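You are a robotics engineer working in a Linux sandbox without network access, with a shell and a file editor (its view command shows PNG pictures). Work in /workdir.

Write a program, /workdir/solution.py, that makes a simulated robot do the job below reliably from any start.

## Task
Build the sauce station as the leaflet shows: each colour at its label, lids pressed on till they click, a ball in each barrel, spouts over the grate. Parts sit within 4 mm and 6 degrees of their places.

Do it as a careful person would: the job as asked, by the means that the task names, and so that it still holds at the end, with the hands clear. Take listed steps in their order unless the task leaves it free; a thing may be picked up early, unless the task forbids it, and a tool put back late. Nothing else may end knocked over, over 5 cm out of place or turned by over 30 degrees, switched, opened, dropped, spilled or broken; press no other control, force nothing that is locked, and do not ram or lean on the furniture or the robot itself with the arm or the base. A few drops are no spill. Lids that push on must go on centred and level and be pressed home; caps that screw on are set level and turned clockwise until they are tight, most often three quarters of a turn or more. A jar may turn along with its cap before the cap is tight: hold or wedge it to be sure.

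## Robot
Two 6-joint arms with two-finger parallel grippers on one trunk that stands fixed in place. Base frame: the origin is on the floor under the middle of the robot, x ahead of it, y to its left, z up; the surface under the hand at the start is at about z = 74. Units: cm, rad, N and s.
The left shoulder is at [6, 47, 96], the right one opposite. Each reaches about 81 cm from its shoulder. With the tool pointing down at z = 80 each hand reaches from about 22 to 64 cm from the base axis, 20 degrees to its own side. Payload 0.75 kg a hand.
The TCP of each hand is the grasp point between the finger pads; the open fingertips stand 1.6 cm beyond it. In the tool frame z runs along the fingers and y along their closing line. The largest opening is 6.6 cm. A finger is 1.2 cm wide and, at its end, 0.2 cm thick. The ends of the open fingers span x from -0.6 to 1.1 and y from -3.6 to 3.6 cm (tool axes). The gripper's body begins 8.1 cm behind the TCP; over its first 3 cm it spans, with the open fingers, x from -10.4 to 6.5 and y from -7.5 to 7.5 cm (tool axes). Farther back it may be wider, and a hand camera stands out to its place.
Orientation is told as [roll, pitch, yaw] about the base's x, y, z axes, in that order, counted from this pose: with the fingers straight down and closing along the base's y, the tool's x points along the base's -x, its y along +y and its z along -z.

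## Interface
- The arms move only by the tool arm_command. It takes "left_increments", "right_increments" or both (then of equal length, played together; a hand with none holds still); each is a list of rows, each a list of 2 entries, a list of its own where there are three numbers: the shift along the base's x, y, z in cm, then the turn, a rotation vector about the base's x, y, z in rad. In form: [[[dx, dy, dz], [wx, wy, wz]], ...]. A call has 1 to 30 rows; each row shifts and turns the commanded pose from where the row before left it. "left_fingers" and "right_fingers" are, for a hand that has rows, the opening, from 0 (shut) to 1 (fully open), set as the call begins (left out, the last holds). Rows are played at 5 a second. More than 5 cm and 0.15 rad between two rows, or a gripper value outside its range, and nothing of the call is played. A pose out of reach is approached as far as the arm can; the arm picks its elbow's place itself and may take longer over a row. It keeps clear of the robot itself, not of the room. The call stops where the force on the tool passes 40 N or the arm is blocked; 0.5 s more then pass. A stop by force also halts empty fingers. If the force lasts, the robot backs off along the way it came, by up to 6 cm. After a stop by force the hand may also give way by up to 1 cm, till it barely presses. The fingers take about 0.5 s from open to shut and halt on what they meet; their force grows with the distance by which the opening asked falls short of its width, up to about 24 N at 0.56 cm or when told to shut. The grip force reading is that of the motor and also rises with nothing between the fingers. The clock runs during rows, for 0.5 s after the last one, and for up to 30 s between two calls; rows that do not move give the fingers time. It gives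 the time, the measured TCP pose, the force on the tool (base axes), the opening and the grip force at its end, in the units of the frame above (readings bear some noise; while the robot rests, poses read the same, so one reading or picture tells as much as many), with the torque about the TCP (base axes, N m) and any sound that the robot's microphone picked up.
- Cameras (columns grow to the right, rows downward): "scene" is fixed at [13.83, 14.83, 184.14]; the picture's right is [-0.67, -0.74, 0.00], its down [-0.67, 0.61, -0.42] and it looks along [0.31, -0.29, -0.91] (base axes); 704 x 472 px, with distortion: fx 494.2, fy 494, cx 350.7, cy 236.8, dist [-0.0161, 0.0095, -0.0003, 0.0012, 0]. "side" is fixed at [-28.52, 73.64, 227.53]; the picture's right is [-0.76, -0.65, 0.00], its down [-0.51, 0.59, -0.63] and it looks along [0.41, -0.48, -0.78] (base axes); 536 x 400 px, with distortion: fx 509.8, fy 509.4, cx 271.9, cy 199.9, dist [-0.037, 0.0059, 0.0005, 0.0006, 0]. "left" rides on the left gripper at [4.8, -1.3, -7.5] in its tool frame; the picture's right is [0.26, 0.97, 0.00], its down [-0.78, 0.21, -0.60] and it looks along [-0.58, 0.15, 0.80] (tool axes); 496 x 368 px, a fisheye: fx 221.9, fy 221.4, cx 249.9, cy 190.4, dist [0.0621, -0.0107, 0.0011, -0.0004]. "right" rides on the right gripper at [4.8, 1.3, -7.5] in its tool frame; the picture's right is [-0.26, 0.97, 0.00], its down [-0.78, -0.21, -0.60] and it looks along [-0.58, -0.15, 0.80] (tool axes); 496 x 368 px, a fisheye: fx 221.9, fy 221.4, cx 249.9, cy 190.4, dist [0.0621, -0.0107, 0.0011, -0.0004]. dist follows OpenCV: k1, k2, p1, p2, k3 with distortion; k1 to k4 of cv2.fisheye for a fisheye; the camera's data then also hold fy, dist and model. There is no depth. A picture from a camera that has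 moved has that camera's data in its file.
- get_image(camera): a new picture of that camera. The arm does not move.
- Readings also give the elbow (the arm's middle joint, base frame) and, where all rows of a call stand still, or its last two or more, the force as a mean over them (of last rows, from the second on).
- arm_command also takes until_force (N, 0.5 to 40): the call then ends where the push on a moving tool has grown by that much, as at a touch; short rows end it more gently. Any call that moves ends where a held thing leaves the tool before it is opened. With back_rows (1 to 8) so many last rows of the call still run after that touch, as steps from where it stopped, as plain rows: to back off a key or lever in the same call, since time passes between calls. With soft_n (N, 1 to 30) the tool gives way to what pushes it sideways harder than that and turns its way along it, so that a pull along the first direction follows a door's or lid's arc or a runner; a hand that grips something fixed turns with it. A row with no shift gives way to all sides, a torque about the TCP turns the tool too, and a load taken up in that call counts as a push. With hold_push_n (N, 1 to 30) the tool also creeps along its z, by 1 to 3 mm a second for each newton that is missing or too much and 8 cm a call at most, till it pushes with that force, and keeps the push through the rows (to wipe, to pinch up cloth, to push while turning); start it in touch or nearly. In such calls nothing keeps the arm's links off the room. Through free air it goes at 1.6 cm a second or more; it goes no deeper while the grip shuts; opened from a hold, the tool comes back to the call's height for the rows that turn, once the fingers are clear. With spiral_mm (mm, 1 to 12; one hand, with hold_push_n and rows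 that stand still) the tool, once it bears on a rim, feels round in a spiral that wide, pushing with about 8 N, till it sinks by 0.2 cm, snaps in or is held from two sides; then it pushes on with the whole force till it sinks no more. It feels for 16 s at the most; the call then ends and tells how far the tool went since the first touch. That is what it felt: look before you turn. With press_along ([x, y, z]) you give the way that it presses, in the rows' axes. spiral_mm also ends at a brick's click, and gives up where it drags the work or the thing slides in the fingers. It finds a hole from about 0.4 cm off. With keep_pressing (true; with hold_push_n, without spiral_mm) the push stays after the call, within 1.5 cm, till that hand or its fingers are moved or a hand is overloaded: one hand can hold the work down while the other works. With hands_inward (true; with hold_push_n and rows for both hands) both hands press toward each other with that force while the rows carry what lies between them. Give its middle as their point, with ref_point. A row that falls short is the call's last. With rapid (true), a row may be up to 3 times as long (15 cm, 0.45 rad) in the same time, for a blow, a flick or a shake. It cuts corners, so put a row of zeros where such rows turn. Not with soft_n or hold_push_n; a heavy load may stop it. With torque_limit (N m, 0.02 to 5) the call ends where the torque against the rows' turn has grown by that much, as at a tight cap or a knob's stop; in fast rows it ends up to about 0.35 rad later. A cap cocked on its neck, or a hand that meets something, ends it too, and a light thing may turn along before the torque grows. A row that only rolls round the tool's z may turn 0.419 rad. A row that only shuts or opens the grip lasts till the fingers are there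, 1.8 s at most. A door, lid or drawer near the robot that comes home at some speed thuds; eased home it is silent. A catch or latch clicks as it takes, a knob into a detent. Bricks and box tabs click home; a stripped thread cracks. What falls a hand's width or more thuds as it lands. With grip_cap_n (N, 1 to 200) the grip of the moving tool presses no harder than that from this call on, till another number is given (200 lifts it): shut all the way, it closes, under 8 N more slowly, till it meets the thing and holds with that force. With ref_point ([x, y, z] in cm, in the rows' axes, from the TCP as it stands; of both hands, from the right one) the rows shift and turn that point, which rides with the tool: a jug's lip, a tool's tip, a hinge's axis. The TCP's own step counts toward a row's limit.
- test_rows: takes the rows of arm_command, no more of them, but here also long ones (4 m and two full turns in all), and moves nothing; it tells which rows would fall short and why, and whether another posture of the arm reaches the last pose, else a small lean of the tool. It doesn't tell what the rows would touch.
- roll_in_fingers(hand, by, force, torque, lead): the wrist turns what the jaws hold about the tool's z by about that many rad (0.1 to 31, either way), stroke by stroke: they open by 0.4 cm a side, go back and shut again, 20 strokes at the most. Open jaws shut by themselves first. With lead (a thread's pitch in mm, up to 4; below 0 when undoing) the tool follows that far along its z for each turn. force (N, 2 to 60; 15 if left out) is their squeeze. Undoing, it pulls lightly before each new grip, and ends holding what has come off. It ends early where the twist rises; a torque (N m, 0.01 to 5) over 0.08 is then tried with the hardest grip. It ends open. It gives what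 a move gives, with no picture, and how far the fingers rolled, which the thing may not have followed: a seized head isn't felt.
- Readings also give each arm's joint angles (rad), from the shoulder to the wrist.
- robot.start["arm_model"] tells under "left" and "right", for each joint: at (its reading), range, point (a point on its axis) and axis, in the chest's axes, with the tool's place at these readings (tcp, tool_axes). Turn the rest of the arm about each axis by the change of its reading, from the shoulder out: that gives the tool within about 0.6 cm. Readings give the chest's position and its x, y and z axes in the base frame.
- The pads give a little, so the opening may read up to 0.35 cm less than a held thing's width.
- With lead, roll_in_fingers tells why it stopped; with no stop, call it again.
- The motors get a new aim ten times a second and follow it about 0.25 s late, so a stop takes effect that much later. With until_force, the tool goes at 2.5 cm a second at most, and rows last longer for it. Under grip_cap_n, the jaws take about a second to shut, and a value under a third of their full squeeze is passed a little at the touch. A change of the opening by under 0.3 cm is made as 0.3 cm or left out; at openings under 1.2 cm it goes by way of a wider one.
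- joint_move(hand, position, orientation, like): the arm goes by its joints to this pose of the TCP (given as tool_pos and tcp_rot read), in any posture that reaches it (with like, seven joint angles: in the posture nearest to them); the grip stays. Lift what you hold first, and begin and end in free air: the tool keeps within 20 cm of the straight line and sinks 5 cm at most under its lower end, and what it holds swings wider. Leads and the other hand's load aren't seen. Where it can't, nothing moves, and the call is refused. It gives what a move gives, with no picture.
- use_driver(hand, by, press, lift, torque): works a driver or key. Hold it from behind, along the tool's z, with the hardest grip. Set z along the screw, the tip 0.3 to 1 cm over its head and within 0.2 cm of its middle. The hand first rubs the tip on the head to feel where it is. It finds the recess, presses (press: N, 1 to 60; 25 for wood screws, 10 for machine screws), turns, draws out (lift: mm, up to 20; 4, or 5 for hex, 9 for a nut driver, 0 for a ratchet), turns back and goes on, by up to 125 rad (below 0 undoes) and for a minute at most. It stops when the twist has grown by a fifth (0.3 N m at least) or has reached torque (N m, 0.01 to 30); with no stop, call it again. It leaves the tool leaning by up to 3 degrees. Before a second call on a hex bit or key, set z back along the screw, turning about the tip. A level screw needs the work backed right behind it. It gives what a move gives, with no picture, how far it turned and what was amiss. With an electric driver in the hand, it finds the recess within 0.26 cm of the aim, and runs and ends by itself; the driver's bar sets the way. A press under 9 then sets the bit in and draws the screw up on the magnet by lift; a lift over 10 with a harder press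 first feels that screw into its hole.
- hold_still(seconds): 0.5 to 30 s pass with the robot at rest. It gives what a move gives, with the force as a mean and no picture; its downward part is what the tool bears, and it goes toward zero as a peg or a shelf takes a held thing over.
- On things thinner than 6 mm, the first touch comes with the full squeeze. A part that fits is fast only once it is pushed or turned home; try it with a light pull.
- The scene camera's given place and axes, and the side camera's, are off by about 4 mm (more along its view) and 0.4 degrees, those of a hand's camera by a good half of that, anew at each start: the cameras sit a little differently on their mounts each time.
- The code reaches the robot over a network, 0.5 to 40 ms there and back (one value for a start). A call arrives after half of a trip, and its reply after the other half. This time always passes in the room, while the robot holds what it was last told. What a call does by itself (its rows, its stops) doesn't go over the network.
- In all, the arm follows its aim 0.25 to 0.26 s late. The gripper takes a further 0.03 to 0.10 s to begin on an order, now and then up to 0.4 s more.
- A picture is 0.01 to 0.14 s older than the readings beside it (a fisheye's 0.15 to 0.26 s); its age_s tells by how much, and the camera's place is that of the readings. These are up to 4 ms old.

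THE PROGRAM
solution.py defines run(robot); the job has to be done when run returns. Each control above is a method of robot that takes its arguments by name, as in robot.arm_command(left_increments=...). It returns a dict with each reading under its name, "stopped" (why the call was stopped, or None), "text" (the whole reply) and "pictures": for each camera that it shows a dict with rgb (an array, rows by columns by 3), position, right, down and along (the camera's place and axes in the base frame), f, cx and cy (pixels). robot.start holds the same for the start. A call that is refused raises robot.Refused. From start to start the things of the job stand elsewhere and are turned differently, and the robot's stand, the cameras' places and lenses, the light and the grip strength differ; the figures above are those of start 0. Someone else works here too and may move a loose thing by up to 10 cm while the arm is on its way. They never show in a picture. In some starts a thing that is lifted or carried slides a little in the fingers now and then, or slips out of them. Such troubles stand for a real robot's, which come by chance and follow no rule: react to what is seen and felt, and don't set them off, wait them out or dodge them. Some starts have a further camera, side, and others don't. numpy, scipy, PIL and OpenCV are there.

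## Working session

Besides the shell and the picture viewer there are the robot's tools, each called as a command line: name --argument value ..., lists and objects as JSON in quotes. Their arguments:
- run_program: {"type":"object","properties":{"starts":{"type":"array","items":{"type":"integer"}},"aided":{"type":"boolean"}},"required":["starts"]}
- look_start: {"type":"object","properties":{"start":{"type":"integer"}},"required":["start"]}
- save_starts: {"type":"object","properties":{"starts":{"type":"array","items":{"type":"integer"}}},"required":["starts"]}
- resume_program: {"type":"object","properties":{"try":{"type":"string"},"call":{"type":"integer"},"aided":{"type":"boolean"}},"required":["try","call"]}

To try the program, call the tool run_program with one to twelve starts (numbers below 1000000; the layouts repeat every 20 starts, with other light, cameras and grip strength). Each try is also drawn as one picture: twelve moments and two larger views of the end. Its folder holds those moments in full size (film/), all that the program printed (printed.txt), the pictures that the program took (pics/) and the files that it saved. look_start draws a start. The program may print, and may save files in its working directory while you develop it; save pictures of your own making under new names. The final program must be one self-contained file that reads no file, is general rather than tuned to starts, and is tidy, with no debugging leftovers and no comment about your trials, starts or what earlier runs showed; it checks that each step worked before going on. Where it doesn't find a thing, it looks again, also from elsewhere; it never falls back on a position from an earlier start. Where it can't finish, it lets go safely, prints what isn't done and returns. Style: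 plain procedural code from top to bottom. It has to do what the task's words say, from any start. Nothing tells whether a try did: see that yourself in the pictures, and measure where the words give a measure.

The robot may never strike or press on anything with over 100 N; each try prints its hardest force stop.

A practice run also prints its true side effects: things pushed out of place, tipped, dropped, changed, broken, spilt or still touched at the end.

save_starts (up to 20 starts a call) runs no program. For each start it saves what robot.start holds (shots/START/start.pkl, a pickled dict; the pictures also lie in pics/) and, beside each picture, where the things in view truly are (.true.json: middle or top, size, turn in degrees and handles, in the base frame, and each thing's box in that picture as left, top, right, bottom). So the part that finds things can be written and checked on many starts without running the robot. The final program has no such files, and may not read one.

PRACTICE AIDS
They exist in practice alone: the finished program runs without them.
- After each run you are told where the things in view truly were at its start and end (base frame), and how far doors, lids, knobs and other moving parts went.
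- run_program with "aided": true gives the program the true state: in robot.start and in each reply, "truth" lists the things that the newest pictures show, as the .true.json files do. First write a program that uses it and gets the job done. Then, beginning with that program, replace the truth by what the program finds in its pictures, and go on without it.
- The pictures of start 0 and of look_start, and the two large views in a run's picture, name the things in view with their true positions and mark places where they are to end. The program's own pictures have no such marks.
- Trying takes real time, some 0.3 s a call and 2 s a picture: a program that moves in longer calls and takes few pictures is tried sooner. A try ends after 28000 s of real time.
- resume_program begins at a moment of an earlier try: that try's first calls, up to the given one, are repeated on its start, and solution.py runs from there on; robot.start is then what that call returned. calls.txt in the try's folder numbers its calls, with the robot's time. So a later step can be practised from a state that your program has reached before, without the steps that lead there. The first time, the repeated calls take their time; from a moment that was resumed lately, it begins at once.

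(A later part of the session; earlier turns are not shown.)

```bash
cd /workdir && cat src/d_vision.py src/e_motion.py
```

```text
# ---------------------------------------------------------------- seeing

def project(view, points):
    """Pixels of points that are given in the camera's frame."""
    x, y, z, k = points[..., 0], points[..., 1], points[..., 2], view["dist"]
    if view["model"] == "fisheye":
        r = np.sqrt(x * x + y * y) + 1e-9
        angle = np.arctan2(r, z)
        square = angle * angle
        scale = angle * (1 + square * (k[0] + square * (k[1] + square * (k[2] + square * k[3])))) / r
        u, v = x * scale, y * scale
    else:
        x, y = x / z, y / z
        square = x * x + y * y
        scale = 1 + square * (k[0] + square * (k[1] + square * k[4]))
        u = x * scale + 2 * k[2] * x * y + k[3] * (square + 2 * x * x)
        v = y * scale + 2 * k[3] * x * y + k[2] * (square + 2 * y * y)
    return np.stack([view["f"] * u + view["cx"], view["fy"] * v + view["cy"]], -1)


def sample(image, pixels, mode=cv2.INTER_LINEAR):
    return cv2.remap(image, np.asarray(pixels, np.float32), None, mode)


def prepare(picture, camera):
    """Adds a smoothed picture, its usable area, its noise and a map of its edges' directions."""
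    view = dict(picture, camera=camera + " camera", dist=[float(k) for k in picture["dist"]], maps={})
    image = cv2.GaussianBlur(16 * np.sqrt(picture["rgb"].astype(np.float32) + 8), (0, 0), 0.7)
    grid = np.dstack(np.meshgrid(np.arange(image.shape[1]), np.arange(image.shape[0]))).astype(np.float32)
    usable = np.zeros(image.shape[:2], np.uint8)
    usable[4:-4, 4:-4] = 1
    if view["model"] == "fisheye":
        usable[np.hypot(grid[..., 0] - view["cx"], grid[..., 1] - view["cy"]) > 1.1 * view["f"]] = 0
    gx, gy = cv2.Sobel(image, -1, 1, 0, scale=0.125), cv2.Sobel(image, -1, 0, 1, scale=0.125)
    doubled = np.dstack([(gx * gx - gy * gy).sum(2), (2 * gx * gy).sum(2)])
    strength = np.sqrt(np.hypot(doubled[..., 0], doubled[..., 1])) + 1e-6
    angle = np.arctan2(doubled[..., 1], doubled[..., 0]) / 2
    across = np.dstack([np.cos(angle), np.sin(angle)])
    crest = (strength >= sample(strength, grid + across)) & (strength > sample(strength, grid - across))
    view.update(image=image, usable=usable, noise=max(0.7, float(np.percentile(strength[usable > 0], 40))))
    view["edges"] = doubled * (crest * usable * trust(view, strength) / strength ** 2)[..., None].astype(np.float32)
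    return view


def trust(view, strength):
    excess = np.maximum(strength - 2 * view["noise"], 0)
    return excess / (excess + 3)


def outline(kind, eye):
    """Points and tangents of a shape's edges as seen from a point, all in the shape's frame."""
    edges = SHAPES[kind]["edges"]
    points, tangents, radius = edges[:, :3], edges[:, 3:6], edges[:, 6:]
    if kind == "ball":
        middle = points.mean(0)
        facing = Rotation.align_vectors([eye - middle], [(0, 0, 1)])[0].as_matrix()
        return middle + (points - middle) @ facing.T, tangents @ facing.T
    axis, sight = unit(tangents), eye - points
    sight = sight - axis * (sight * axis).sum(1, keepdims=True)
    lead = np.minimum(radius / (np.linalg.norm(sight, axis=1, keepdims=True) + 1e-9), 0.99)
    return points + radius * (lead * unit(sight) + np.sqrt(1 - lead ** 2) * np.cross(axis, unit(sight))), tangents


def behind(kind, points, eye, margin):
    """Which points a shape's solids hide from the eye, all in the shape's frame."""
    ray = eye - points
    ray[abs(ray) < 1e-9] = 1e-9
    hidden = np.zeros(len(points), bool)
    for low, high in SHAPES[kind]["boxes"]:
        a, b = (low - margin - points) / ray, (high + margin - points) / ray
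        hidden |= np.minimum(np.maximum(a, b).min(1), 1) > np.maximum(np.minimum(a, b).max(1), 0)
    for x, y, r, low, high in SHAPES[kind]["cylinders"]:
        a, b, off = (low - margin - points[:, 2]) / ray[:, 2], (high + margin - points[:, 2]) / ray[:, 2], points[:, :2] - (x, y)
        square, cross = (ray[:, :2] ** 2).sum(1), (off * ray[:, :2]).sum(1)
        root = np.sqrt(np.maximum(cross ** 2 - square * ((off ** 2).sum(1) - (r + margin) ** 2), 0))
        hidden |= (np.minimum(np.minimum(np.maximum(a, b), (root - cross) / square), 1)
                   > np.maximum(np.maximum(np.minimum(a, b), -(root + cross) / square), 0))
    for x, y, r, z in SHAPES[kind]["mouths"]:
        exits = points[:, :2] + ray[:, :2] * ((z - points[:, 2]) / ray[:, 2])[:, None]
        hidden &= (np.hypot(*(points[:, :2] - (x, y)).T) > r) | (np.hypot(*(exits - (x, y)).T) > r) | (eye[2] < z)
    return hidden


def robot_balls(hand, joints=None, width=None):
    """One arm and its gripper as balls in the base frame."""
    joints = (ARMS[hand]["joints"] if joints is None else joints) + NODES[hand + " joints"]["pose"]
    balls = hand_balls(hand, ARMS[hand]["width"] if width is None else width)
    return np.r_[np.c_[apply(forward(hand, joints)[0] @ NODES[hand]["pose"], balls[:, :3]), balls[:, 3]], arm_balls(hand, joints)]


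def things():
    return [name for name, node in NODES.items() if node["kind"] and name not in HANDS and not node["lost"]]


def unblocked(eye, points, owners, balls):
    """Which points of the base frame neither these balls nor the other things hide from an eye."""
    reach = np.linalg.norm(points - eye, axis=1, keepdims=True)
    along = (points - eye) / reach @ (balls[:, :3] - eye).T
    hit = (((balls[:, :3] - eye) ** 2).sum(1) - along ** 2 < (balls[:, 3] + 0.12) ** 2) & (along < reach) & (along > 0)
    seen = ~hit.any(1) | np.isin(owners, HANDS)
    for name in things():
        test = np.nonzero(seen & (owners != name))[0]
        into = inverse(where(name))
        seen[test] = ~behind(NODES[name]["kind"], apply(into, points[test]), apply(into, eye), -0.02)
    return seen


def in_sight(view, points, owners):
    """Which points of the base frame show in the picture."""
    camera = where(view["camera"])
    local = apply(inverse(camera), points)
    seen = local[:, 2] > 0.3 * np.linalg.norm(local, axis=1)
    if seen.any():
        seen[seen] = sample(view["usable"], project(view, local[seen])[None], cv2.INTER_NEAREST)[0] > 0
    balls = np.vstack([robot_balls(hand) for hand in HANDS])
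    balls = balls[apply(inverse(camera), balls[:, :3])[:, 2] > balls[:, 3]]
    seen[seen] = unblocked(camera[:3, 3], points[seen], owners[seen], balls)
    return seen


def own_outline(name, eye):
    """A thing's edges that it does not hide itself, from an eye in its frame: points, tangents, groups."""
    kind = NODES[name]["kind"]
    points, tangents = outline(kind, eye)
    keep = np.ones(len(points), bool) if kind in ("ball", "spring") else ~behind(kind, points, eye, -0.03)
    return points[keep], tangents[keep], SHAPES[kind]["group"][keep]


def visible_edges(view, names):
    """For each thing that shows, its visible edges in its own frame."""
    eye, frames = where(view["camera"])[:3, 3], {name: where(name) for name in names}
    found = {name: own_outline(name, apply(inverse(frames[name]), eye)) for name in names}
    owners = np.repeat(names, [len(found[name][0]) for name in names])
    seen = in_sight(view, np.vstack([apply(frames[name], found[name][0]) for name in names]), owners)
    return {name: [part[seen[owners == name]] for part in found[name]] for name in names if seen[owners == name].sum() >= 6}


def rate(view, points, tangents, frames, blur):
    """For many poses in the camera's frame: how much of these edges the picture shows, from -1 to 1."""
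    if blur not in view["maps"]:
        view["maps"][blur] = np.clip(cv2.GaussianBlur(view["edges"], (0, 0), blur) * blur * 2.5, -1, 1)
    points, tangents, scores = points.astype(np.float32), tangents.astype(np.float32), []
    for part in np.array_split(frames.astype(np.float32), 1 + len(frames) * len(points) // 40000):
        turns = part[:, :3, :3].transpose(0, 2, 1)
        places = points @ turns + part[:, None, :3, 3]
        pixels = project(view, places)
        run = project(view, places + tangents @ turns) - pixels
        du, dv, edges = run[..., 0], run[..., 1], sample(view["maps"][blur], pixels)
        length = np.sqrt(du * du + dv * dv) + 1e-6
        weight = np.minimum(length, 4)
        match = (edges[..., 0] * (dv * dv - du * du) - edges[..., 1] * 2 * du * dv) / length ** 2
        scores.append((weight * np.maximum(match, -0.2)).sum(1) / weight.sum(1))
    return np.concatenate(scores)


def best_step(view, points, tangents, frame, cov, blurs):
    """The step of a pose, drawn with this covariance, that best lays the edges on the picture's."""
    keep = RANDOM.permutation(len(points))[:260]
    values, vectors = np.linalg.eigh(cov)
    root = vectors * np.sqrt(np.maximum(values, 0))
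    draws = RANDOM.normal(size=(900, 6)) * 1.2
    draws[0] = 0
    for blur in blurs:
        scores = rate(view, points[keep], tangents[keep], frame @ nudges(draws @ root.T), blur) - 0.003 * (draws ** 2).sum(1)
        best = draws[np.argsort(-scores)[:30]]
        picks = RANDOM.integers(30, size=(2, 420))
        draws = np.r_[best, best[np.minimum(*picks)] + 0.6 * RANDOM.normal(size=(420, 30)) @ (best - best.mean(0)) / np.sqrt(30)]
    return root @ best[:4].mean(0)


def relative(view, name):
    """A thing's pose in the camera's frame, and the matrix from the filter's errors to steps of that pose."""
    (camera, camera_twist), (frame, twist) = locate(view["camera"]), locate(name)
    twist, back = twist - camera_twist, frame[:3, :3].T
    return inverse(camera) @ frame, np.r_[back @ (twist[:3] + np.cross(twist[3:].T, frame[:3, 3]).T), back @ twist[3:]]


def edge_rows(view, frame, points, tangents):
    """Pixels, normals and weights of edge points, and how a step of the pose moves them across the edge."""
    places = apply(frame, points)
    pixels = project(view, places)
    slopes = np.stack([(project(view, places + 1e-3 * axis) - pixels) * 1e3 for axis in frame[:3, :3].T], -1)
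    run = np.einsum("nij,nj->ni", slopes, tangents)
    normals = unit(run[:, ::-1] * (1, -1))
    across = np.einsum("ni,nij->nj", normals, slopes)
    return pixels, normals, np.minimum(np.linalg.norm(run, axis=1) / 4, 1), np.c_[across, np.cross(points, across)]


def edge_offsets(view, pixels, normals, sigma):
    """How far along its normal the likeliest edge lies from each pixel, and the trust in that edge."""
    offsets = np.arange(-2.5 * sigma - 1.5, 2.5 * sigma + 1.6, 0.5)
    spots = pixels[:, None] + offsets[:, None] * normals[:, None]
    left, middle, right = (sample(view["image"], spots + side * (normals[:, None, ::-1] * (1, -1))) for side in (-1.3, 0, 1.3))
    profile = (left + middle + right) / 3
    slope = np.linalg.norm(profile[:, 2:] - profile[:, :-2], axis=2)
    askew = np.linalg.norm(left - right, axis=2)[:, 2:-2] / 2.6
    before, peak, after = slope[:, :-2], slope[:, 1:-1], slope[:, 2:]
    worth = (peak >= before) * (peak > after) * trust(view, 1.3 * peak) * (askew < 0.6 * peak + 0.5)
    pick = (np.arange(len(pixels)), (worth * np.exp(-0.5 * (offsets[2:-2] / (1.5 * sigma)) ** 2)).argmax(1))
    fine = 0.25 * (before - after)[pick] / np.minimum((before - 2 * peak + after)[pick], -1e-6)
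    return offsets[2:-2][pick[1]] + np.clip(fine, -0.25, 0.25), worth[pick]


def evidence(view, frame, edges, sigma):
    """What a thing's edges tell of its pose: information matrix and vector, share found, amount in view."""
    points, tangents, groups = edges
    pixels, normals, weights, rows = edge_rows(view, frame, points, tangents)
    offsets, worth = edge_offsets(view, pixels, normals, sigma)
    found = (weights * (worth > 0.1) * (abs(offsets) < 1.1)).sum() / weights.sum()
    sure = weights * worth / (1 + (offsets / (1.5 * sigma)) ** 2) ** 2 / (0.5 ** 2 + sigma ** 2)
    both = np.c_[rows, offsets]
    gram = both.T @ (sure[:, None] * both)
    for group in np.unique(groups):
        member = groups == group
        common, bias = sure[member] @ both[member], 0.2 ** 2 + (0.02 * np.linalg.norm(rows[member, :3], axis=1).mean()) ** 2
        gram -= np.outer(common, common) / (sure[member].sum() + 1 / bias)
    return gram[:6, :6], gram[:6, 6], found, weights.sum()


def pixel_doubt(view, frame, edges, cov):
    rows = edge_rows(view, frame, *edges[:2])[3]
    return np.sqrt(((rows @ cov) * rows).sum(1).mean())


def blurs_for(doubt):
    return (6, 4, 4, 2.5, 2.5, 1.5, 1.5) if doubt > 8 else (2.5, 2.5, 1.5, 1.5) if doubt > 3.5 else (1.5, 1.5, 1)


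def observe(view, names=None):
    """Fits the things' edges and updates the filter; gives for each the share and amount of its edges found."""
    names, own = list(names or things()), NODES[view["camera"]]["parent"]
    if own and ARMS[own]["width"] > FULL_WIDTH - 0.06 and not carried(own):
        names.append(own)
    cov, total = FILTER["cov"], np.zeros(len(FILTER["cov"]))
    seen = visible_edges(view, names)
    standing = [name for name in seen if not any(rides_on(name, hand) for hand in HANDS)]

    # Coarse search: first for the camera against all that stands, then for each thing that is still in doubt.
    rough = cov
    leader = sorted(standing, key=lambda name: -len(seen[name][0]))[:1]
    for name, together in [(name, standing) for name in leader] + [(name, [n for n in seen if rides_on(n, name)]) for name in seen]:
        frame, link = relative(view, name)
        local_cov = link @ rough @ link.T
        doubt = pixel_doubt(view, frame, seen[name], local_cov)
        if doubt > 1.5:
            moves = [inverse(frame) @ relative(view, member)[0] for member in together]
            points = np.vstack([apply(move, seen[member][0]) for move, member in zip(moves, together)])
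            tangents = np.vstack([seen[member][1] @ move[:3, :3].T for move, member in zip(moves, together)])
            step = best_step(view, points, tangents, frame, local_cov, blurs_for(doubt))
            rows = edge_rows(view, frame, points, tangents)[3]
            firm = rows.T @ rows / len(rows) * 8
            gain = rough @ link.T @ np.linalg.solve(np.eye(6) + firm @ local_cov, firm)
            if together is not standing and rate(view, points, tangents, frame @ nudges(step[None]), 1.5)[0] < 0.2:
                continue
            rough, total = rough - gain @ link @ rough, total + gain @ step
            correct(gain @ step)
            if doubt > 4:
                seen.update(visible_edges(view, names))

    # Fine fit of all together; a thing whose edges are mostly missing has no say.
    report = {}
    for sigma in (2.0, 1.3, 0.9, 0.7, 0.7):
        if sigma == 0.9:
            seen = visible_edges(view, names)
        info, pull = np.zeros_like(cov), np.zeros(len(cov))
        for name, edges in seen.items():
            frame, link = relative(view, name)
            matrix, vector, found, amount = evidence(view, frame, edges, sigma)
            report[name] = (found, amount)
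            if sigma > 1 or found > 0.35:
                info, pull = info + link.T @ matrix @ link, pull + link.T @ vector
        after = np.linalg.solve(np.eye(len(cov)) + cov @ info, cov)
        step = after @ (pull + info @ total) - total
        correct(step)
        total = total + step
    FILTER["cov"] = (after + after.T) / 2
    return report


def carried(hand):
    return [name for name in things() if rides_on(name, hand)]




# ---------------------------------------------------------------- moving

# A joint rests off its aim by: a bias, a share of its load, and friction that grows with the load.
LAG_GUESS = 1e-3 * np.array([[0, 0, 2.3, 0], [3, 2.8, 7, 1.7], [1, 1.3, 3, 1.2], [0, 0, 2.3, 0], [0, 2, 2.5, 0], [0, 0, 2.3, 0]])
LAG_DOUBT = 1e-3 * np.array([[2, 0, 2, 0], [5, 1, 4, 0.6], [4, 1, 3, 0.8], [3, 8, 2, 3], [3, 5, 2, 2], [3, 8, 2, 3]])
STIFFNESS = np.array([43.0, 265.0, 227.0, 10.0, 37.0, 10.4])


def joint_torques(hand, joints, point, force):
    """What a force at a point of the hand does to each joint, in N m."""
    _, points, axes = forward(hand, joints)
    return np.cross(axes, point - points) @ force / 100


def lag_terms(hand, joints, way):
    tool, points, axes = forward(hand, joints)
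    load = np.zeros(6)
    for joint_count, weight, middle in ((2, 8, (points[1] + 2 * points[2]) / 3), (3, 7, (points[2] + points[3]) / 2),
                                        (6, 8, apply(tool, (-1, 0, -12)))):
        load[:joint_count] -= weight / 100 * np.cross(axes, middle - points)[:joint_count, 2]
    return np.c_[np.ones(6), load, -way, -way * abs(load)]


def expected_lag(hand, joints, way):
    return (lag_terms(hand, joints, way) * ARMS[hand]["lag"]).sum(1)


def learn_lag(hand, way, distance):
    arm = ARMS[hand]
    arm["lag cov"][:, 0, 0] += (3e-4 + 1e-4 * min(distance, 20)) ** 2
    terms = lag_terms(hand, arm["joints"], way)
    for j in np.nonzero(way)[0]:
        link = arm["lag cov"][j] @ terms[j]
        gain = link / (terms[j] @ link + 1.5e-3 ** 2)
        surprise = arm["joints"][j] - arm["aim"][j] - terms[j] @ arm["lag"][j]
        arm["lag"][j] += gain * np.clip(surprise, -0.015, 0.015)
        arm["lag cov"][j] -= np.outer(gain, link)


def joints_for(hand, tool):
    """The readings at which the tool truly has this pose; None where the arm cannot work."""
    joints = backward(hand, tool @ inverse(NODES[hand]["pose"]))
    if joints is None:
        return None
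    joints = joints - NODES[hand + " joints"]["pose"]
    return joints if (joints > JOINT_LOW).all() and (joints < JOINT_HIGH).all() else None


def straight_path(hand, start, goal, step):
    """Joint angles along a straight line of the tool, or None."""
    shift, turn = goal[:3, 3] - start[:3, 3], turn_between(start, goal)
    count = int(np.ceil(max(np.linalg.norm(shift), 30 * np.linalg.norm(turn), 1e-6) / step))
    path = [joints_for(hand, pose(start[:3, 3] + part * shift, Rotation.from_rotvec(part * turn).as_matrix() @ start[:3, :3]))
            for part in np.arange(1, count + 1) / count]
    return None if any(joints is None for joints in path) else path


def swing_path(start, goal, step=3.0):
    """Joint angles on a straight line of the joints, eased at both ends."""
    count = 1 + int(np.linalg.norm((goal - start) * [60, 50, 40, 25, 25, 25]) * 1.3 / step)
    parts = np.arange(1, count + 1) / count
    return [start + (goal - start) * (part - 0.8 * np.sin(2 * np.pi * part) / (2 * np.pi)) for part in parts]


def sync(robot, hand, joints):
    """Gives the arm a known aim, from which later rows are counted."""
    arm = ARMS[hand]
    arm["aim"] = joints - expected_lag(hand, joints, np.zeros(6))
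    tool = forward(hand, arm["aim"])[0]
    take_readings(robot.joint_move(hand=hand, position=tool[:3, 3].tolist(),
                                   orientation=Rotation.from_matrix(tool[:3, :3] @ TOOL_DOWN).as_euler("xyz").tolist(),
                                   like=np.insert(arm["aim"] * JOINT_SIGNS[hand], 2, 0).tolist()))
    renew_slack(hand, 20)


def play(robot, hand, aims, width=None, rest=2, **options):
    """Sends the joints' aims as rows of the tool; gives all replies' text, or None after a stop."""
    arm, rows, text = ARMS[hand], [], ""
    last = forward(hand, arm["aim"])[0]
    for aim in aims:
        tool = forward(hand, aim)[0]
        shift, turn = tool[:3, 3] - last[:3, 3], turn_between(last, tool)
        count = 1 + int(max(np.linalg.norm(shift) / 4.9, np.linalg.norm(turn) / 0.145))
        rows += [[(shift / count).tolist(), (turn / count).tolist()]] * count
        last, arm["aim"] = tool, aim
    rows += [[[0, 0, 0], [0, 0, 0]]] * rest
    if width is not None:
        options[hand + "_fingers"] = float(np.clip(width / FULL_WIDTH, 0, 1))
    for first in range(0, len(rows), 30):
        reply = robot.arm_command(**{hand + "_increments": rows[first:first + 30]}, **options)
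        take_readings(reply)
        text += reply["text"]
        if reply["stopped"]:
            sync(robot, hand, arm["joints"])
            return None
    return text


def follow(robot, hand, path, width=None, free=True):
    """Leads the joints along a path, each aim set off by the lag that is expected there."""
    arm = ARMS[hand]
    before, last, way, aims = arm["joints"], arm["joints"], np.zeros(6), []
    lag = arm["joints"] - arm["aim"]
    for joints in path:
        moving = abs(joints - last) > 4e-4
        way, last = np.where(moving, np.sign(joints - last), way), np.where(moving, joints, last)
        aims.append(joints - np.where(way != 0, expected_lag(hand, joints, way), lag))
    done = play(robot, hand, aims, width) is not None
    distance = 40 * np.linalg.norm(arm["joints"] - before)
    renew_slack(hand, distance)
    if done and free:
        steps = np.diff([before] + list(path), axis=0)
        last_run = (steps * np.cumprod((steps * way > -1e-5)[::-1], axis=0)[::-1]).sum(0)
        learn_lag(hand, way * (abs(last_run + arm["joints"] - path[-1]) > 1e-3) * ((last_run + arm["joints"] - path[-1]) * way > 0), distance)
    return done


def glide(robot, hand, goal, step=1.5, width=None, free=True):
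    path = straight_path(hand, where(hand), goal, step)
    return path is not None and follow(robot, hand, path, width, free)


def settle(robot, hand, goal, point, within=0.08, tries=4):
    """Repeats a short move until a point that rides with the tool is where the goal puts it."""
    for _ in range(tries):
        miss = apply(goal, point) - apply(where(hand), point)
        if np.linalg.norm(miss * [1, 1, 0.5]) < within:
            return True
        if not glide(robot, hand, goal, 0.6):
            return False
    return False
```

```bash
cd /workdir && cat src/f_search.py src/g_plan.py
```

```text
# ---------------------------------------------------------------- finding things

COLOURS = {"brown": (0.2, 0.1), "yellow": (0.13, 0.3), "red": (0.5, -0.03)}
STANDING = {"station": spread(0.4, 0, 0, 2), "jar tray": spread(0.4, 0, 0, 2), "pump tray": spread(0.4, 0, 0, 2),
            "grate": spread(0.3, 0.03, 0.1, 1.5), "jar": spread(0.3, 0.03, 0.2, 0), "lid": spread(0.3, 0.03, 0.3, 0),
            "barrel": spread(0.2, 0.03, 1.5, 0), "ball": spread(0.2, 0.1, 0, 0), "spring": spread(0.2, 0.04, 1, 15),
            "plunger": spread(0.2, 0.05, 2, 4)}
LEAST_MATCH = {"station": 0.4, "jar tray": 0.4, "pump tray": 0.35, "grate": 0.36, "jar": 0.42, "lid": 0.42,
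               "barrel": 0.4, "ball": 0.36, "spring": 0.3, "plunger": 0.4}
FURNITURE = ("station", "jar tray", "pump tray")
YAW_STEPS = {"station": np.arange(0, 360, 8), "jar tray": np.arange(-120, -59, 5), "pump tray": np.arange(-120, -59, 5),
             "grate": np.arange(0, 180, 6), "plunger": np.arange(0, 360, 15), "spring": np.arange(0, 360, 90)}


def distance_to(kind, points):
    """How far points, given in a shape's frame, lie outside its solids."""
    distance = np.full(points.shape[:-1], 99.0)
    for low, high in SHAPES[kind]["boxes"]:
        out = np.maximum(low - points, points - high)
        distance = np.minimum(distance, np.linalg.norm(np.maximum(out, 0), axis=-1) + np.minimum(out.max(-1), 0))
    for x, y, r, low, high in SHAPES[kind]["cylinders"]:
        wide, tall = np.hypot(points[..., 0] - x, points[..., 1] - y) - r, np.maximum(low - points[..., 2], points[..., 2] - high)
        distance = np.minimum(distance, np.hypot(np.maximum(wide, 0), np.maximum(tall, 0)) + np.minimum(np.maximum(wide, tall), 0))
    return distance


def middle_of(kind):
    return SHAPES[kind]["edges"][:, :3].mean(0)


def ground(places):
    """The height of the table, tray or station under each place."""
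    heights = np.zeros(len(places))
    for name, low, high, height in (
            ("jar tray", (-JAR_TRAY_X, JAR_TRAY_NEAR), (JAR_TRAY_X, JAR_TRAY_FAR), TRAY_FLOOR),
            ("pump tray", (PUMP_TRAY_LEFT, PUMP_TRAY_NEAR), (PUMP_TRAY_RIGHT, PUMP_TRAY_FAR), TRAY_FLOOR),
            ("station", (-APRON_X, APRON_FRONT), (APRON_X, BLOCK_FRONT), APRON_TOP),
            ("station", (-BLOCK_X, BLOCK_FRONT), (BLOCK_X, BLOCK_BACK), BLOCK_TOP)):
        local = apply(inverse(where(name)), np.c_[places[:, :2], heights])[:, :2]
        heights[((local > low) & (local < high)).all(1)] = height
    return heights + where("table")[2, 3]


def resting_poses(name, centre, reach, step):
    """Poses in which a thing may stand round a place, clear of the other things."""
    kind = NODES[name]["kind"]
    grid = np.dstack(np.meshgrid(*[np.arange(-reach, reach + step, step)] * 2)).reshape(-1, 2)
    places = grid[np.linalg.norm(grid, axis=1) <= reach] + centre[:2]
    part = kind in GRIPS
    places = np.c_[places, ground(places) if part else np.full(len(places), where("table")[2, 3])]
    for other in things() if part else ():
        if other != name and NODES[other]["kind"] in GRIPS and NODES[other]["sure"]:
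            middles = apply(inverse(where(other)), places + (0, 0, middle_of(kind)[2]))
            places = places[distance_to(NODES[other]["kind"], middles) > 0.5]
    frames = np.repeat([flat_pose(0, 0, 0, yaw) for yaw in np.radians(YAW_STEPS.get(kind, [0]))], len(places), 0)
    frames[:, :3, 3] = np.tile(places, (len(frames) // max(len(places), 1), 1))
    return frames


def scan(view, name, frames, blur, count):
    """The most promising of many poses, at least a little apart."""
    camera = where(view["camera"])
    eyes = np.einsum("nji,nj->ni", frames[:, :3, :3], camera[:3, 3] - frames[:, :3, 3])
    _, sides = np.unique(np.round(unit(eyes) * 5) @ (1, 20, 400), return_inverse=True)
    scores = np.zeros(len(frames))
    for side in range(sides.max() + 1):
        points, tangents, _ = own_outline(name, eyes[sides == side].mean(0))
        skip = 1 + len(points) // 90
        scores[sides == side] = rate(view, points[::skip], tangents[::skip] * skip, inverse(camera) @ frames[sides == side], blur)
    scores[(frames[:, :3, 3] - camera[:3, 3]) @ camera[:3, 2] < 3] = -1
    best = []
    while len(best) < count and scores.max() > 0.05:
        best.append(frames[scores.argmax()])
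        scores[(np.linalg.norm(frames[:, :3, 3] - best[-1][:3, 3], axis=1) < 1.3)
               & (np.einsum("nij,ij->n", frames[:, :3, :3], best[-1][:3, :3]) > 2.7)] = -1
    return best


def match(view, name):
    """How well the picture shows a thing where it is believed to be; None if too little of it could show."""
    edges = visible_edges(view, [name]).get(name)
    frame = relative(view, name)[0]
    if edges is None or len(edges[0]) < min(60, 0.3 * len(own_outline(name, inverse(frame)[:3, 3])[0])):
        return None
    return float(rate(view, *edges[:2], frame[None], 1.3)[0])


def shows(view, name):
    return (match(view, name) or 0) > LEAST_MATCH[NODES[name]["kind"]]


def swing(name, degrees):
    """Allows for a turn of a held part about the place where it is held."""
    node = NODES[name]
    turns = np.eye(3)[:3 if node["kind"] in YAW_STEPS else 0 if node["kind"] == "ball" else 2]
    steps = np.c_[np.cross((0, 0, GRIPS[node["kind"]][0]), turns), turns] * np.radians(degrees)
    FILTER["cov"][node["at"], node["at"]] += steps.T @ steps


def unsettle(name, share=1.0):
    """Allows that a tray, the station or a held part has been pushed."""
    if name in FURNITURE:
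        loosen(name, share * spread(1.0, 0, 0, 4))
    else:
        loosen(name, share * spread(0.35, 0.45, 0, 0))
        swing(name, share * 7)


def turn_to_fit(view, name):
    """Tries every turn of a standing spring or plunger about its own axis."""
    frame, yaws = relative(view, name)[0], np.radians(np.arange(0, 360, 3))
    edges = visible_edges(view, [name]).get(name)
    if edges is None:
        return False
    points, tangents, groups = edges
    keep = groups >= (6 if NODES[name]["kind"] == "plunger" else 0)
    if keep.sum() < 20:
        return False
    scores = rate(view, points[keep], tangents[keep], np.array([frame @ flat_pose(0, 0, 0, yaw) for yaw in yaws]), 1.5)
    if scores.max() < max(scores[[-1, 0, 1]].max() + 0.15, 0.35):
        return False
    note("turned", name, np.degrees(yaws[scores.argmax()]), scores[0], scores.max())  #dev
    put(name, NODES[name]["parent"], NODES[name]["pose"] @ flat_pose(0, 0, 0, yaws[scores.argmax()]), STANDING[NODES[name]["kind"]])
    return True


def look(robot, camera):
    """Takes a picture and fits it; a tray, the station or a held part that does not fit is sought more widely."""
    view = prepare(robot.get_image(camera=camera)["pictures"][camera], camera)
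    for name in FURNITURE:
        unsettle(name, 0.02)
    before, view["report"] = snapshot(), observe(view)
    eye = where(view["camera"])[:3, 3]
    near = [name for name in FURNITURE if np.linalg.norm(apply(where(name), middle_of(name)) - eye) < 36]
    scores = {name: match(view, name) for name in near + carried("left") + carried("right")}
    astray = [name for name, score in scores.items() if score is not None and score < LEAST_MATCH[NODES[name]["kind"]]]
    if astray:
        plain = snapshot()
        restore(before)
        for name in astray:
            unsettle(name)
        report = observe(view)
        gain = sum((match(view, name) or 0) - score for name, score in scores.items() if score is not None)
        note("astray", camera, {name: round(scores[name], 2) for name in astray}, gain)  #dev
        if gain > 0.12 and any(shows(view, name) for name in astray):
            view["report"] = report
        else:
            restore(plain)
    note_hues(view)
    return view


def search(view, name, centre, reach, least):
    """Looks for a thing round a place, and moves it there in the filter if it is found."""
    node, kind = NODES[name], NODES[name]["kind"]
    before = dict(node)
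    scale = view["f"] / np.linalg.norm(where(view["camera"])[:3, 3] - centre)
    step = max(0.45, 4.0 / scale) * (1 if kind in GRIPS else 1.5)
    frames, results = resting_poses(name, centre, reach, step), []
    node.update(parent=None, lost=False)
    for frame in scan(view, name, frames, 2.5 if step * scale < 6 else 4, 10):
        node["pose"] = frame
        sigma = STANDING[kind] * [step / 0.5, step / 0.5, 1, 1, 1, 2]
        for blurs in ((2.5, 2.5, 1.5), (1.5, 1.3)):
            edges = visible_edges(view, [name]).get(name)
            if edges:
                node["pose"] = node["pose"] @ nudges(best_step(view, *edges[:2], relative(view, name)[0], np.diag(sigma ** 2), blurs)[None])[0]
            sigma = sigma / 2
        results.append((match(view, name) or 0, node["pose"]))
    node.update(before)
    score, frame = max(results, key=lambda result: result[0] - 0.01 * np.linalg.norm(result[1][:3, 3] - centre), default=(0, None))
    note("search", name, view["camera"], np.array(sorted([r[0] for r in results])[::-1][:4]), None if frame is None else frame[:3, 3])  #dev
    if score > least:
        put(name, "table", inverse(where("table")) @ frame, STANDING[kind])
        node["sure"] = True
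    return score > least


def is_loose(name):
    """Whether a thing is a part that is neither held nor built in."""
    return NODES[name]["kind"] in GRIPS and not any(rides_on(name, carrier) for carrier in HANDS + ("station",))


def review(view):
    """Checks the loose parts that a near picture should show, and looks round for those that it does not."""
    eye, missing, changed = where(view["camera"])[:3, 3], [], []
    for name in filter(is_loose, things()):
        kind = NODES[name]["kind"]
        if np.linalg.norm(where(name)[:3, 3] - eye) < 45 and match(view, name) is not None:
            if kind in ("spring", "plunger") and turn_to_fit(view, name):
                changed.append(name)
            NODES[name]["sure"] = shows(view, name)
            if not NODES[name]["sure"]:
                note("missing", name, match(view, name))  #dev
                missing.append(name)
    changed += [name for name in missing if search(view, name, where(name)[:3, 3], 12, LEAST_MATCH[NODES[name]["kind"]] + 0.1)]
    if changed:
        view["report"].update(observe(view, sorted(set(changed))))
        note_hues(view)


def hue(view, name, points):
    """Redness and yellowness of those points of a thing that show; None if too few do."""
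    points = apply(where(name), points)
    points = points[in_sight(view, points, np.full(len(points), name))]
    if len(points) < 5:
        return None
    red, green, blue = np.median(sample(view["rgb"], project(view, apply(inverse(where(view["camera"])), points))[None])[0], 0)
    return np.array([red - green, green - blue]) / (red + green + blue + 15)


def note_hues(view):
    """Collects the colours of the jars, lids, plungers and labels that the picture shows."""
    for name, (found, _) in view["report"].items():
        kind, eye = NODES[name]["kind"], inverse(relative(view, name)[0])[:3, 3]
        spots = {}
        if kind == "jar":
            spots[name] = [(*(JAR_R * spin(2, angle) @ unit(eye * (1, 1, 0)))[:2], z) for angle in (-0.6, 0, 0.6) for z in (7, 7.7, 8.4, 9.1)]
        elif kind in ("lid", "plunger"):
            spots[name] = ring(2.05, LID_TOP, 16)[:, :3] if kind == "lid" else ring(0.9, HEAD_TOP, 12)[:, :3]
        elif kind == "station" and unit(eye)[1] < -0.25:
            spots = {f"label {i}": [((i - 1) * HOLE_PITCH + x, BLOCK_FRONT, z) for x in np.linspace(-2.6, 2.6, 6) for z in (4.1, 5.4)]
                     for i in range(3)}
        for key, points in spots.items():
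            seen = hue(view, name, points) if found > 0.55 else None
            if seen is not None:
                HUES.setdefault(key, []).append(seen)


def by_colour(kind):
    """Which of three things has which colour, whatever the camera's cast."""
    names = [f"{kind} {i}" for i in range(3)]
    hues = np.array([np.median(HUES[name], 0) for name in names])
    order = min(permutations(range(3)), key=lambda order: np.var(hues[list(order)] - list(COLOURS.values()), axis=0).sum())
    return {colour: names[i] for colour, i in zip(COLOURS, order)}


def lay_out_kit():
    """The first guess for each part is the place that its tray has for it."""
    for i, side in enumerate((-1, 0, 1)):
        for kind, tray, x, y, lift in (
                ("ball", "jar tray", side * SEAT_PITCH, 0, 0.15), ("lid", "jar tray", side * 8.7, 8.8, 0), ("jar", "jar tray", side * 8.7, 19, 0),
                ("spring", "pump tray", 0.3 + side * 6.4, -7.5, 0), ("barrel", "pump tray", side * SOCKET_PITCH, 0, 0),
                ("plunger", "pump tray", side * SOCKET_PITCH, ROD_SOCKET_Y, 0)):
            put(f"{kind} {i}", tray, flat_pose(x, y, TRAY_FLOOR + lift), STANDING[kind], kind)
    put("grate", "pump tray", flat_pose(13.9, 3, TRAY_FLOOR, np.pi / 2), STANDING["grate"], "grate")


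def find_furniture(view):
    """Finds the two trays and the station in a picture of the scene camera."""
    for name, centre, reach in (("jar tray", (38, 22), 24), ("pump tray", (45, -34), 24), ("station", (48, -4), 26)):
        put(name, "table", flat_pose(*centre), STANDING[name], name)
        NODES[name]["lost"] = True
        if not search(view, name, np.array([*centre, TABLE_Z]), reach, 0.3):
            return False
    return True


# ---------------------------------------------------------------- planning

# Where a part is held: the height on the part, the depth along the fingers, and the part's width there.
GRIPS = {"grate": (1.3, 1.05, 2 * GRATE_Y), "jar": (8.4, 0.3, 2 * JAR_R), "lid": (1.2, 0.9, 2 * LID_R),
         "barrel": (11.4, 0.9, 2 * NECK_R), "ball": (BALL_R, 1.2, 2 * BALL_R),
         "spring": (3.6, 0.6, 2 * (COIL_R + WIRE_R)), "plunger": (8.5, 0.7, 2 * HEAD_R)}
FINGER_MIDDLE = 0.3
TILTS, AROUND = np.radians(np.arange(0, 56, 5)), np.radians(np.arange(0, 360, 10))
# The leaflet behind the pump tray and the wall beside it, in that tray's frame.
SHAPES["surroundings"] = shape([line((0, 0, 0), (0, 0, 1), 1)], [((-20, 24, 0), (25, 55, 12)), ((-20, 28, 0), (25, 55, 32)),
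                                                                ((29, -15, 0), (60, 55, 99))])


def true_pose(hand, joints):
    return forward(hand, joints + NODES[hand + " joints"]["pose"])[0] @ NODES[hand]["pose"]


def loaded_balls(hand, postures, width=None):
    """For each posture the arm, the gripper and what it carries, as balls."""
    balls = np.array([robot_balls(hand, joints, width) for joints in postures])
    for name in carried(hand):
        edges = SHAPES[NODES[name]["kind"]]["edges"][::4]
        load = [np.c_[apply(true_pose(hand, joints) @ NODES[name]["pose"], edges[:, :3]), edges[:, 6]] for joints in postures]
        balls = np.concatenate([balls, load], 1)
    return balls


def clearances(hand, postures, width=None, partner=None, loaded=True):
    """For each obstacle, how near each posture comes to it; partner holds the other arm's postures."""
    balls = loaded_balls(hand, postures, width) if loaded else np.array([robot_balls(hand, joints, width) for joints in postures])
    middles, sizes = balls[..., :3], balls[..., 3]
    gaps = {"table": (middles[..., 2] - sizes).min(1) - where("table")[2, 3] - TRAY_FLOOR}
    solids = [(name, NODES[name]["kind"], name) for name in things() if not rides_on(name, hand) and not rides_on(name, OTHER[hand])]
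    for name, kind, frame in solids + [("surroundings", "surroundings", "pump tray")]:
        gaps[name] = (distance_to(kind, apply(inverse(where(frame)), middles)) - sizes).min(1)
    others = loaded_balls(OTHER[hand], partner or [ARMS[OTHER[hand]]["joints"]]).reshape(-1, 4)
    gaps[OTHER[hand]] = np.array([(cdist(row[:, :3], others[:, :3]) - row[:, 3:] - others[:, 3]).min() for row in balls]) - 2
    return gaps


def least(gaps):
    return np.min(list(gaps.values()), 0)


def strain(joints):
    """A cost that grows as the arm nears the ends of its range."""
    room = np.minimum(joints - JOINT_LOW, JOINT_HIGH - joints)
    return 2 * (np.maximum(1 - room / (0.3, 0.2, 0.35, 0.5, 0.35, 0.5), 0) ** 2).sum() + 0.25 * joints[3] ** 2


def raised(hand, joints, height):
    """The posture with the tool higher, and drawn in where the arm would not reach."""
    tool = true_pose(hand, joints)
    inward = unit((SHOULDER[hand] - tool[:3, 3]) * (1, 1, 0))
    for back in range(0, 26, 2):
        higher = joints_for(hand, shifted(tool, back * inward + (0, 0, height)))
        if higher is not None:
            return higher
    return joints


def route(hand, goal, width):
    """A path of the joints to a posture: up, across and down, as low as leaves room all the way."""
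    start, best = ARMS[hand]["joints"], (-np.inf, None)
    ends = least(clearances(hand, [start, goal], width))
    for up, down in sorted(product((0, 4, 8, 13, 20), repeat=2), key=sum):
        first, last = raised(hand, start, up) if up else start, raised(hand, goal, down) if down else goal
        legs = [swing_path(start, first, 2.2) if up else [], swing_path(first, last), swing_path(last, goal, 2.2) if down else []]
        path = sum(legs, [])
        places = np.array([forward(hand, joints)[0][:3, 3] for joints in path])
        aside = [np.linalg.norm((places - forward(hand, end)[0][:3, 3])[:, :2], axis=1) for end in (start, goal)]
        wanted = np.minimum(np.minimum(ends[0] + 0.3 * aside[0], ends[1] + 0.3 * aside[1]), 3) - 0.25
        spare = (least(clearances(hand, path, width)) - wanted).min()
        if spare > best[0]:
            best = (spare, path)
        if spare > 0:
            break
    if best[0] < 0: note("tight route", hand, best[0], ends, {k: round(float(v.min()), 1) for k, v in clearances(hand, best[1], width).items() if v.min() < 1})  #dev
    return best[1]


def travel(robot, hand, goal, width=None):
    widest = None if width is None else max(width, ARMS[hand]["width"])
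    return follow(robot, hand, route(hand, goal, widest), width)


def home(hand):
    return joints_for(hand, pose(SHOULDER[hand] + (24, 3 * np.sign(SHOULDER[hand][1]), 10), tool_turn(0, 0.1)))


def grip_on(kind, tilt, azimuth, along=0.0):
    """The tool's pose in a part's frame."""
    height, depth, _ = GRIPS[kind]
    turn = tool_turn(azimuth, tilt)
    return pose((along, 0, height) - turn @ (FINGER_MIDDLE, 0, depth), turn)


def opening(kind, room):
    return min(GRIPS[kind][2] + 2 * room, FULL_WIDTH)


def posture_costs(hand, tools, width, lifts):
    """How awkward each tool pose is, with the way up from it; infinite where it cannot be had."""
    costs, postures, owners = np.full(len(tools), np.inf), [], []
    for index, tool in enumerate(tools):
        aside = wrap(yaw_of(tool @ pose(turn=TOOL_DOWN)) - bearing(hand, tool[:3, 3]))
        column = [joints_for(hand, shifted(tool, (0, 0, lift))) for lift in lifts] if abs(aside) < 1.9 else [None]
        if all(joints is not None for joints in column):
            costs[index] = max(map(strain, column)) + 0.6 * aside ** 2
            postures, owners = postures + column[:2], owners + [index] * 2
    if postures:
        gaps = clearances(hand, postures, width, [home(OTHER[hand])], loaded=False)
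        crowding = sum(3 * np.maximum(1.4 - gap, 0) ** 2 * (0.3 if name == "table" else 1) for name, gap in gaps.items())
        np.add.at(costs, owners, np.where(least(gaps) < 0.02, np.inf, crowding) * np.tile((1, 0.3), len(owners) // 2))
    return costs


def plan_grip(hand, name, goal, rise):
    """The grip, in the part's frame, that suits both the part's place and its goal; with its cost."""
    kind, here = NODES[name]["kind"], where(name)
    if kind == "grate":
        ways, around = np.array(list(product(TILTS - 0.35, (-2.5, -1.2, 0, 1.2, 2.5)))), (0, np.pi)
    else:
        ways, around = np.c_[TILTS, 0 * TILTS], AROUND
    grips = [grip_on(kind, tilt, azimuth, along * np.cos(azimuth)) for tilt, along in ways for azimuth in around]
    picks = posture_costs(hand, [here @ grip for grip in grips], opening(kind, 0.8), (0, 2.5, 5)).reshape(len(ways), -1)
    places = posture_costs(hand, [goal @ grip for grip in grips], opening(kind, 0.4), (0, 2.5, rise)).reshape(len(ways), -1)
    costs = picks + (places if kind == "plunger" else places.min(1, keepdims=True))
    if kind == "plunger":
        costs += np.where(abs(np.sin(AROUND)) < 0.6, np.inf, 2 * np.cos(AROUND) ** 2)
    costs += ((ways - (0.4 * (kind != "grate"), 0)) ** 2 @ (2, 0.15))[:, None]
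    return grips[costs.argmin()], costs.min()


def eye_pose(hand, target, azimuth, down, distance):
    """The tool pose from which the hand's camera looks at a point from below the fingertips."""
    turn, ray = tool_turn(azimuth, 1.08 - down), spin(2, azimuth) @ (np.cos(down), 0, -np.sin(down))
    return pose(target - distance * ray - turn @ NODES[hand + " camera"]["pose"][:3, 3], turn)


def viewpoint(hand, points, down, distance, azimuth=None, partner=None):
    """The posture that best shows these points, from about so steeply, so far and in this direction."""
    target, options = points.mean(0), []
    azimuth = bearing(hand, target) if azimuth is None else azimuth
    for aside, steeper, farther in product(np.radians(np.arange(-60, 61, 15)), (-0.17, 0, 0.17, 0.35), (0, 4, 8, 14, 22)):
        way = bearing(hand, target) + aside
        tool = eye_pose(hand, target, way, down + steeper, distance + farther)
        joints = joints_for(hand, tool)
        if joints is not None:
            options.append((strain(joints) + 1.5 * wrap(way - azimuth) ** 2 + 8 * steeper ** 2 + 0.15 * farther, joints, tool))
    if not options:
        return None
    options.sort(key=lambda option: option[0])
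    gaps = least(clearances(hand, [joints for _, joints, _ in options], FULL_WIDTH, (partner or []) + [ARMS[OTHER[hand]]["joints"]]))
    screen, best = robot_balls(OTHER[hand], partner[0] if partner else None), (np.inf, None)
    for (cost, joints, tool), gap in zip(options, gaps):
        cost += 0.5 * max(3 - gap, 0) ** 2
        if gap > 1.2 and cost < best[0]:
            cost += 6 * (~unblocked(apply(tool, NODES[hand + " camera"]["pose"][:3, 3]), points, np.full(len(points), ""), screen)).mean()
            best = min(best, (cost, joints), key=lambda pair: pair[0])
    return best[1]


def show(robot, hand, points, down, distance, azimuth=None, partner=None):
    """Takes a picture of these points from a good place; None if there is none."""
    joints = viewpoint(hand, points, down, distance, azimuth, partner)
    if joints is None:
        note("no viewpoint", hand)  #dev
        return None
    travel(robot, hand, joints, FULL_WIDTH)
    return look(robot, hand)


def overview(robot):
    """A picture of the scene camera with both hands out of the way."""
    for hand in HANDS:
        travel(robot, hand, home(hand))
    return prepare(robot.get_image(camera="scene")["pictures"]["scene"], "scene")
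```

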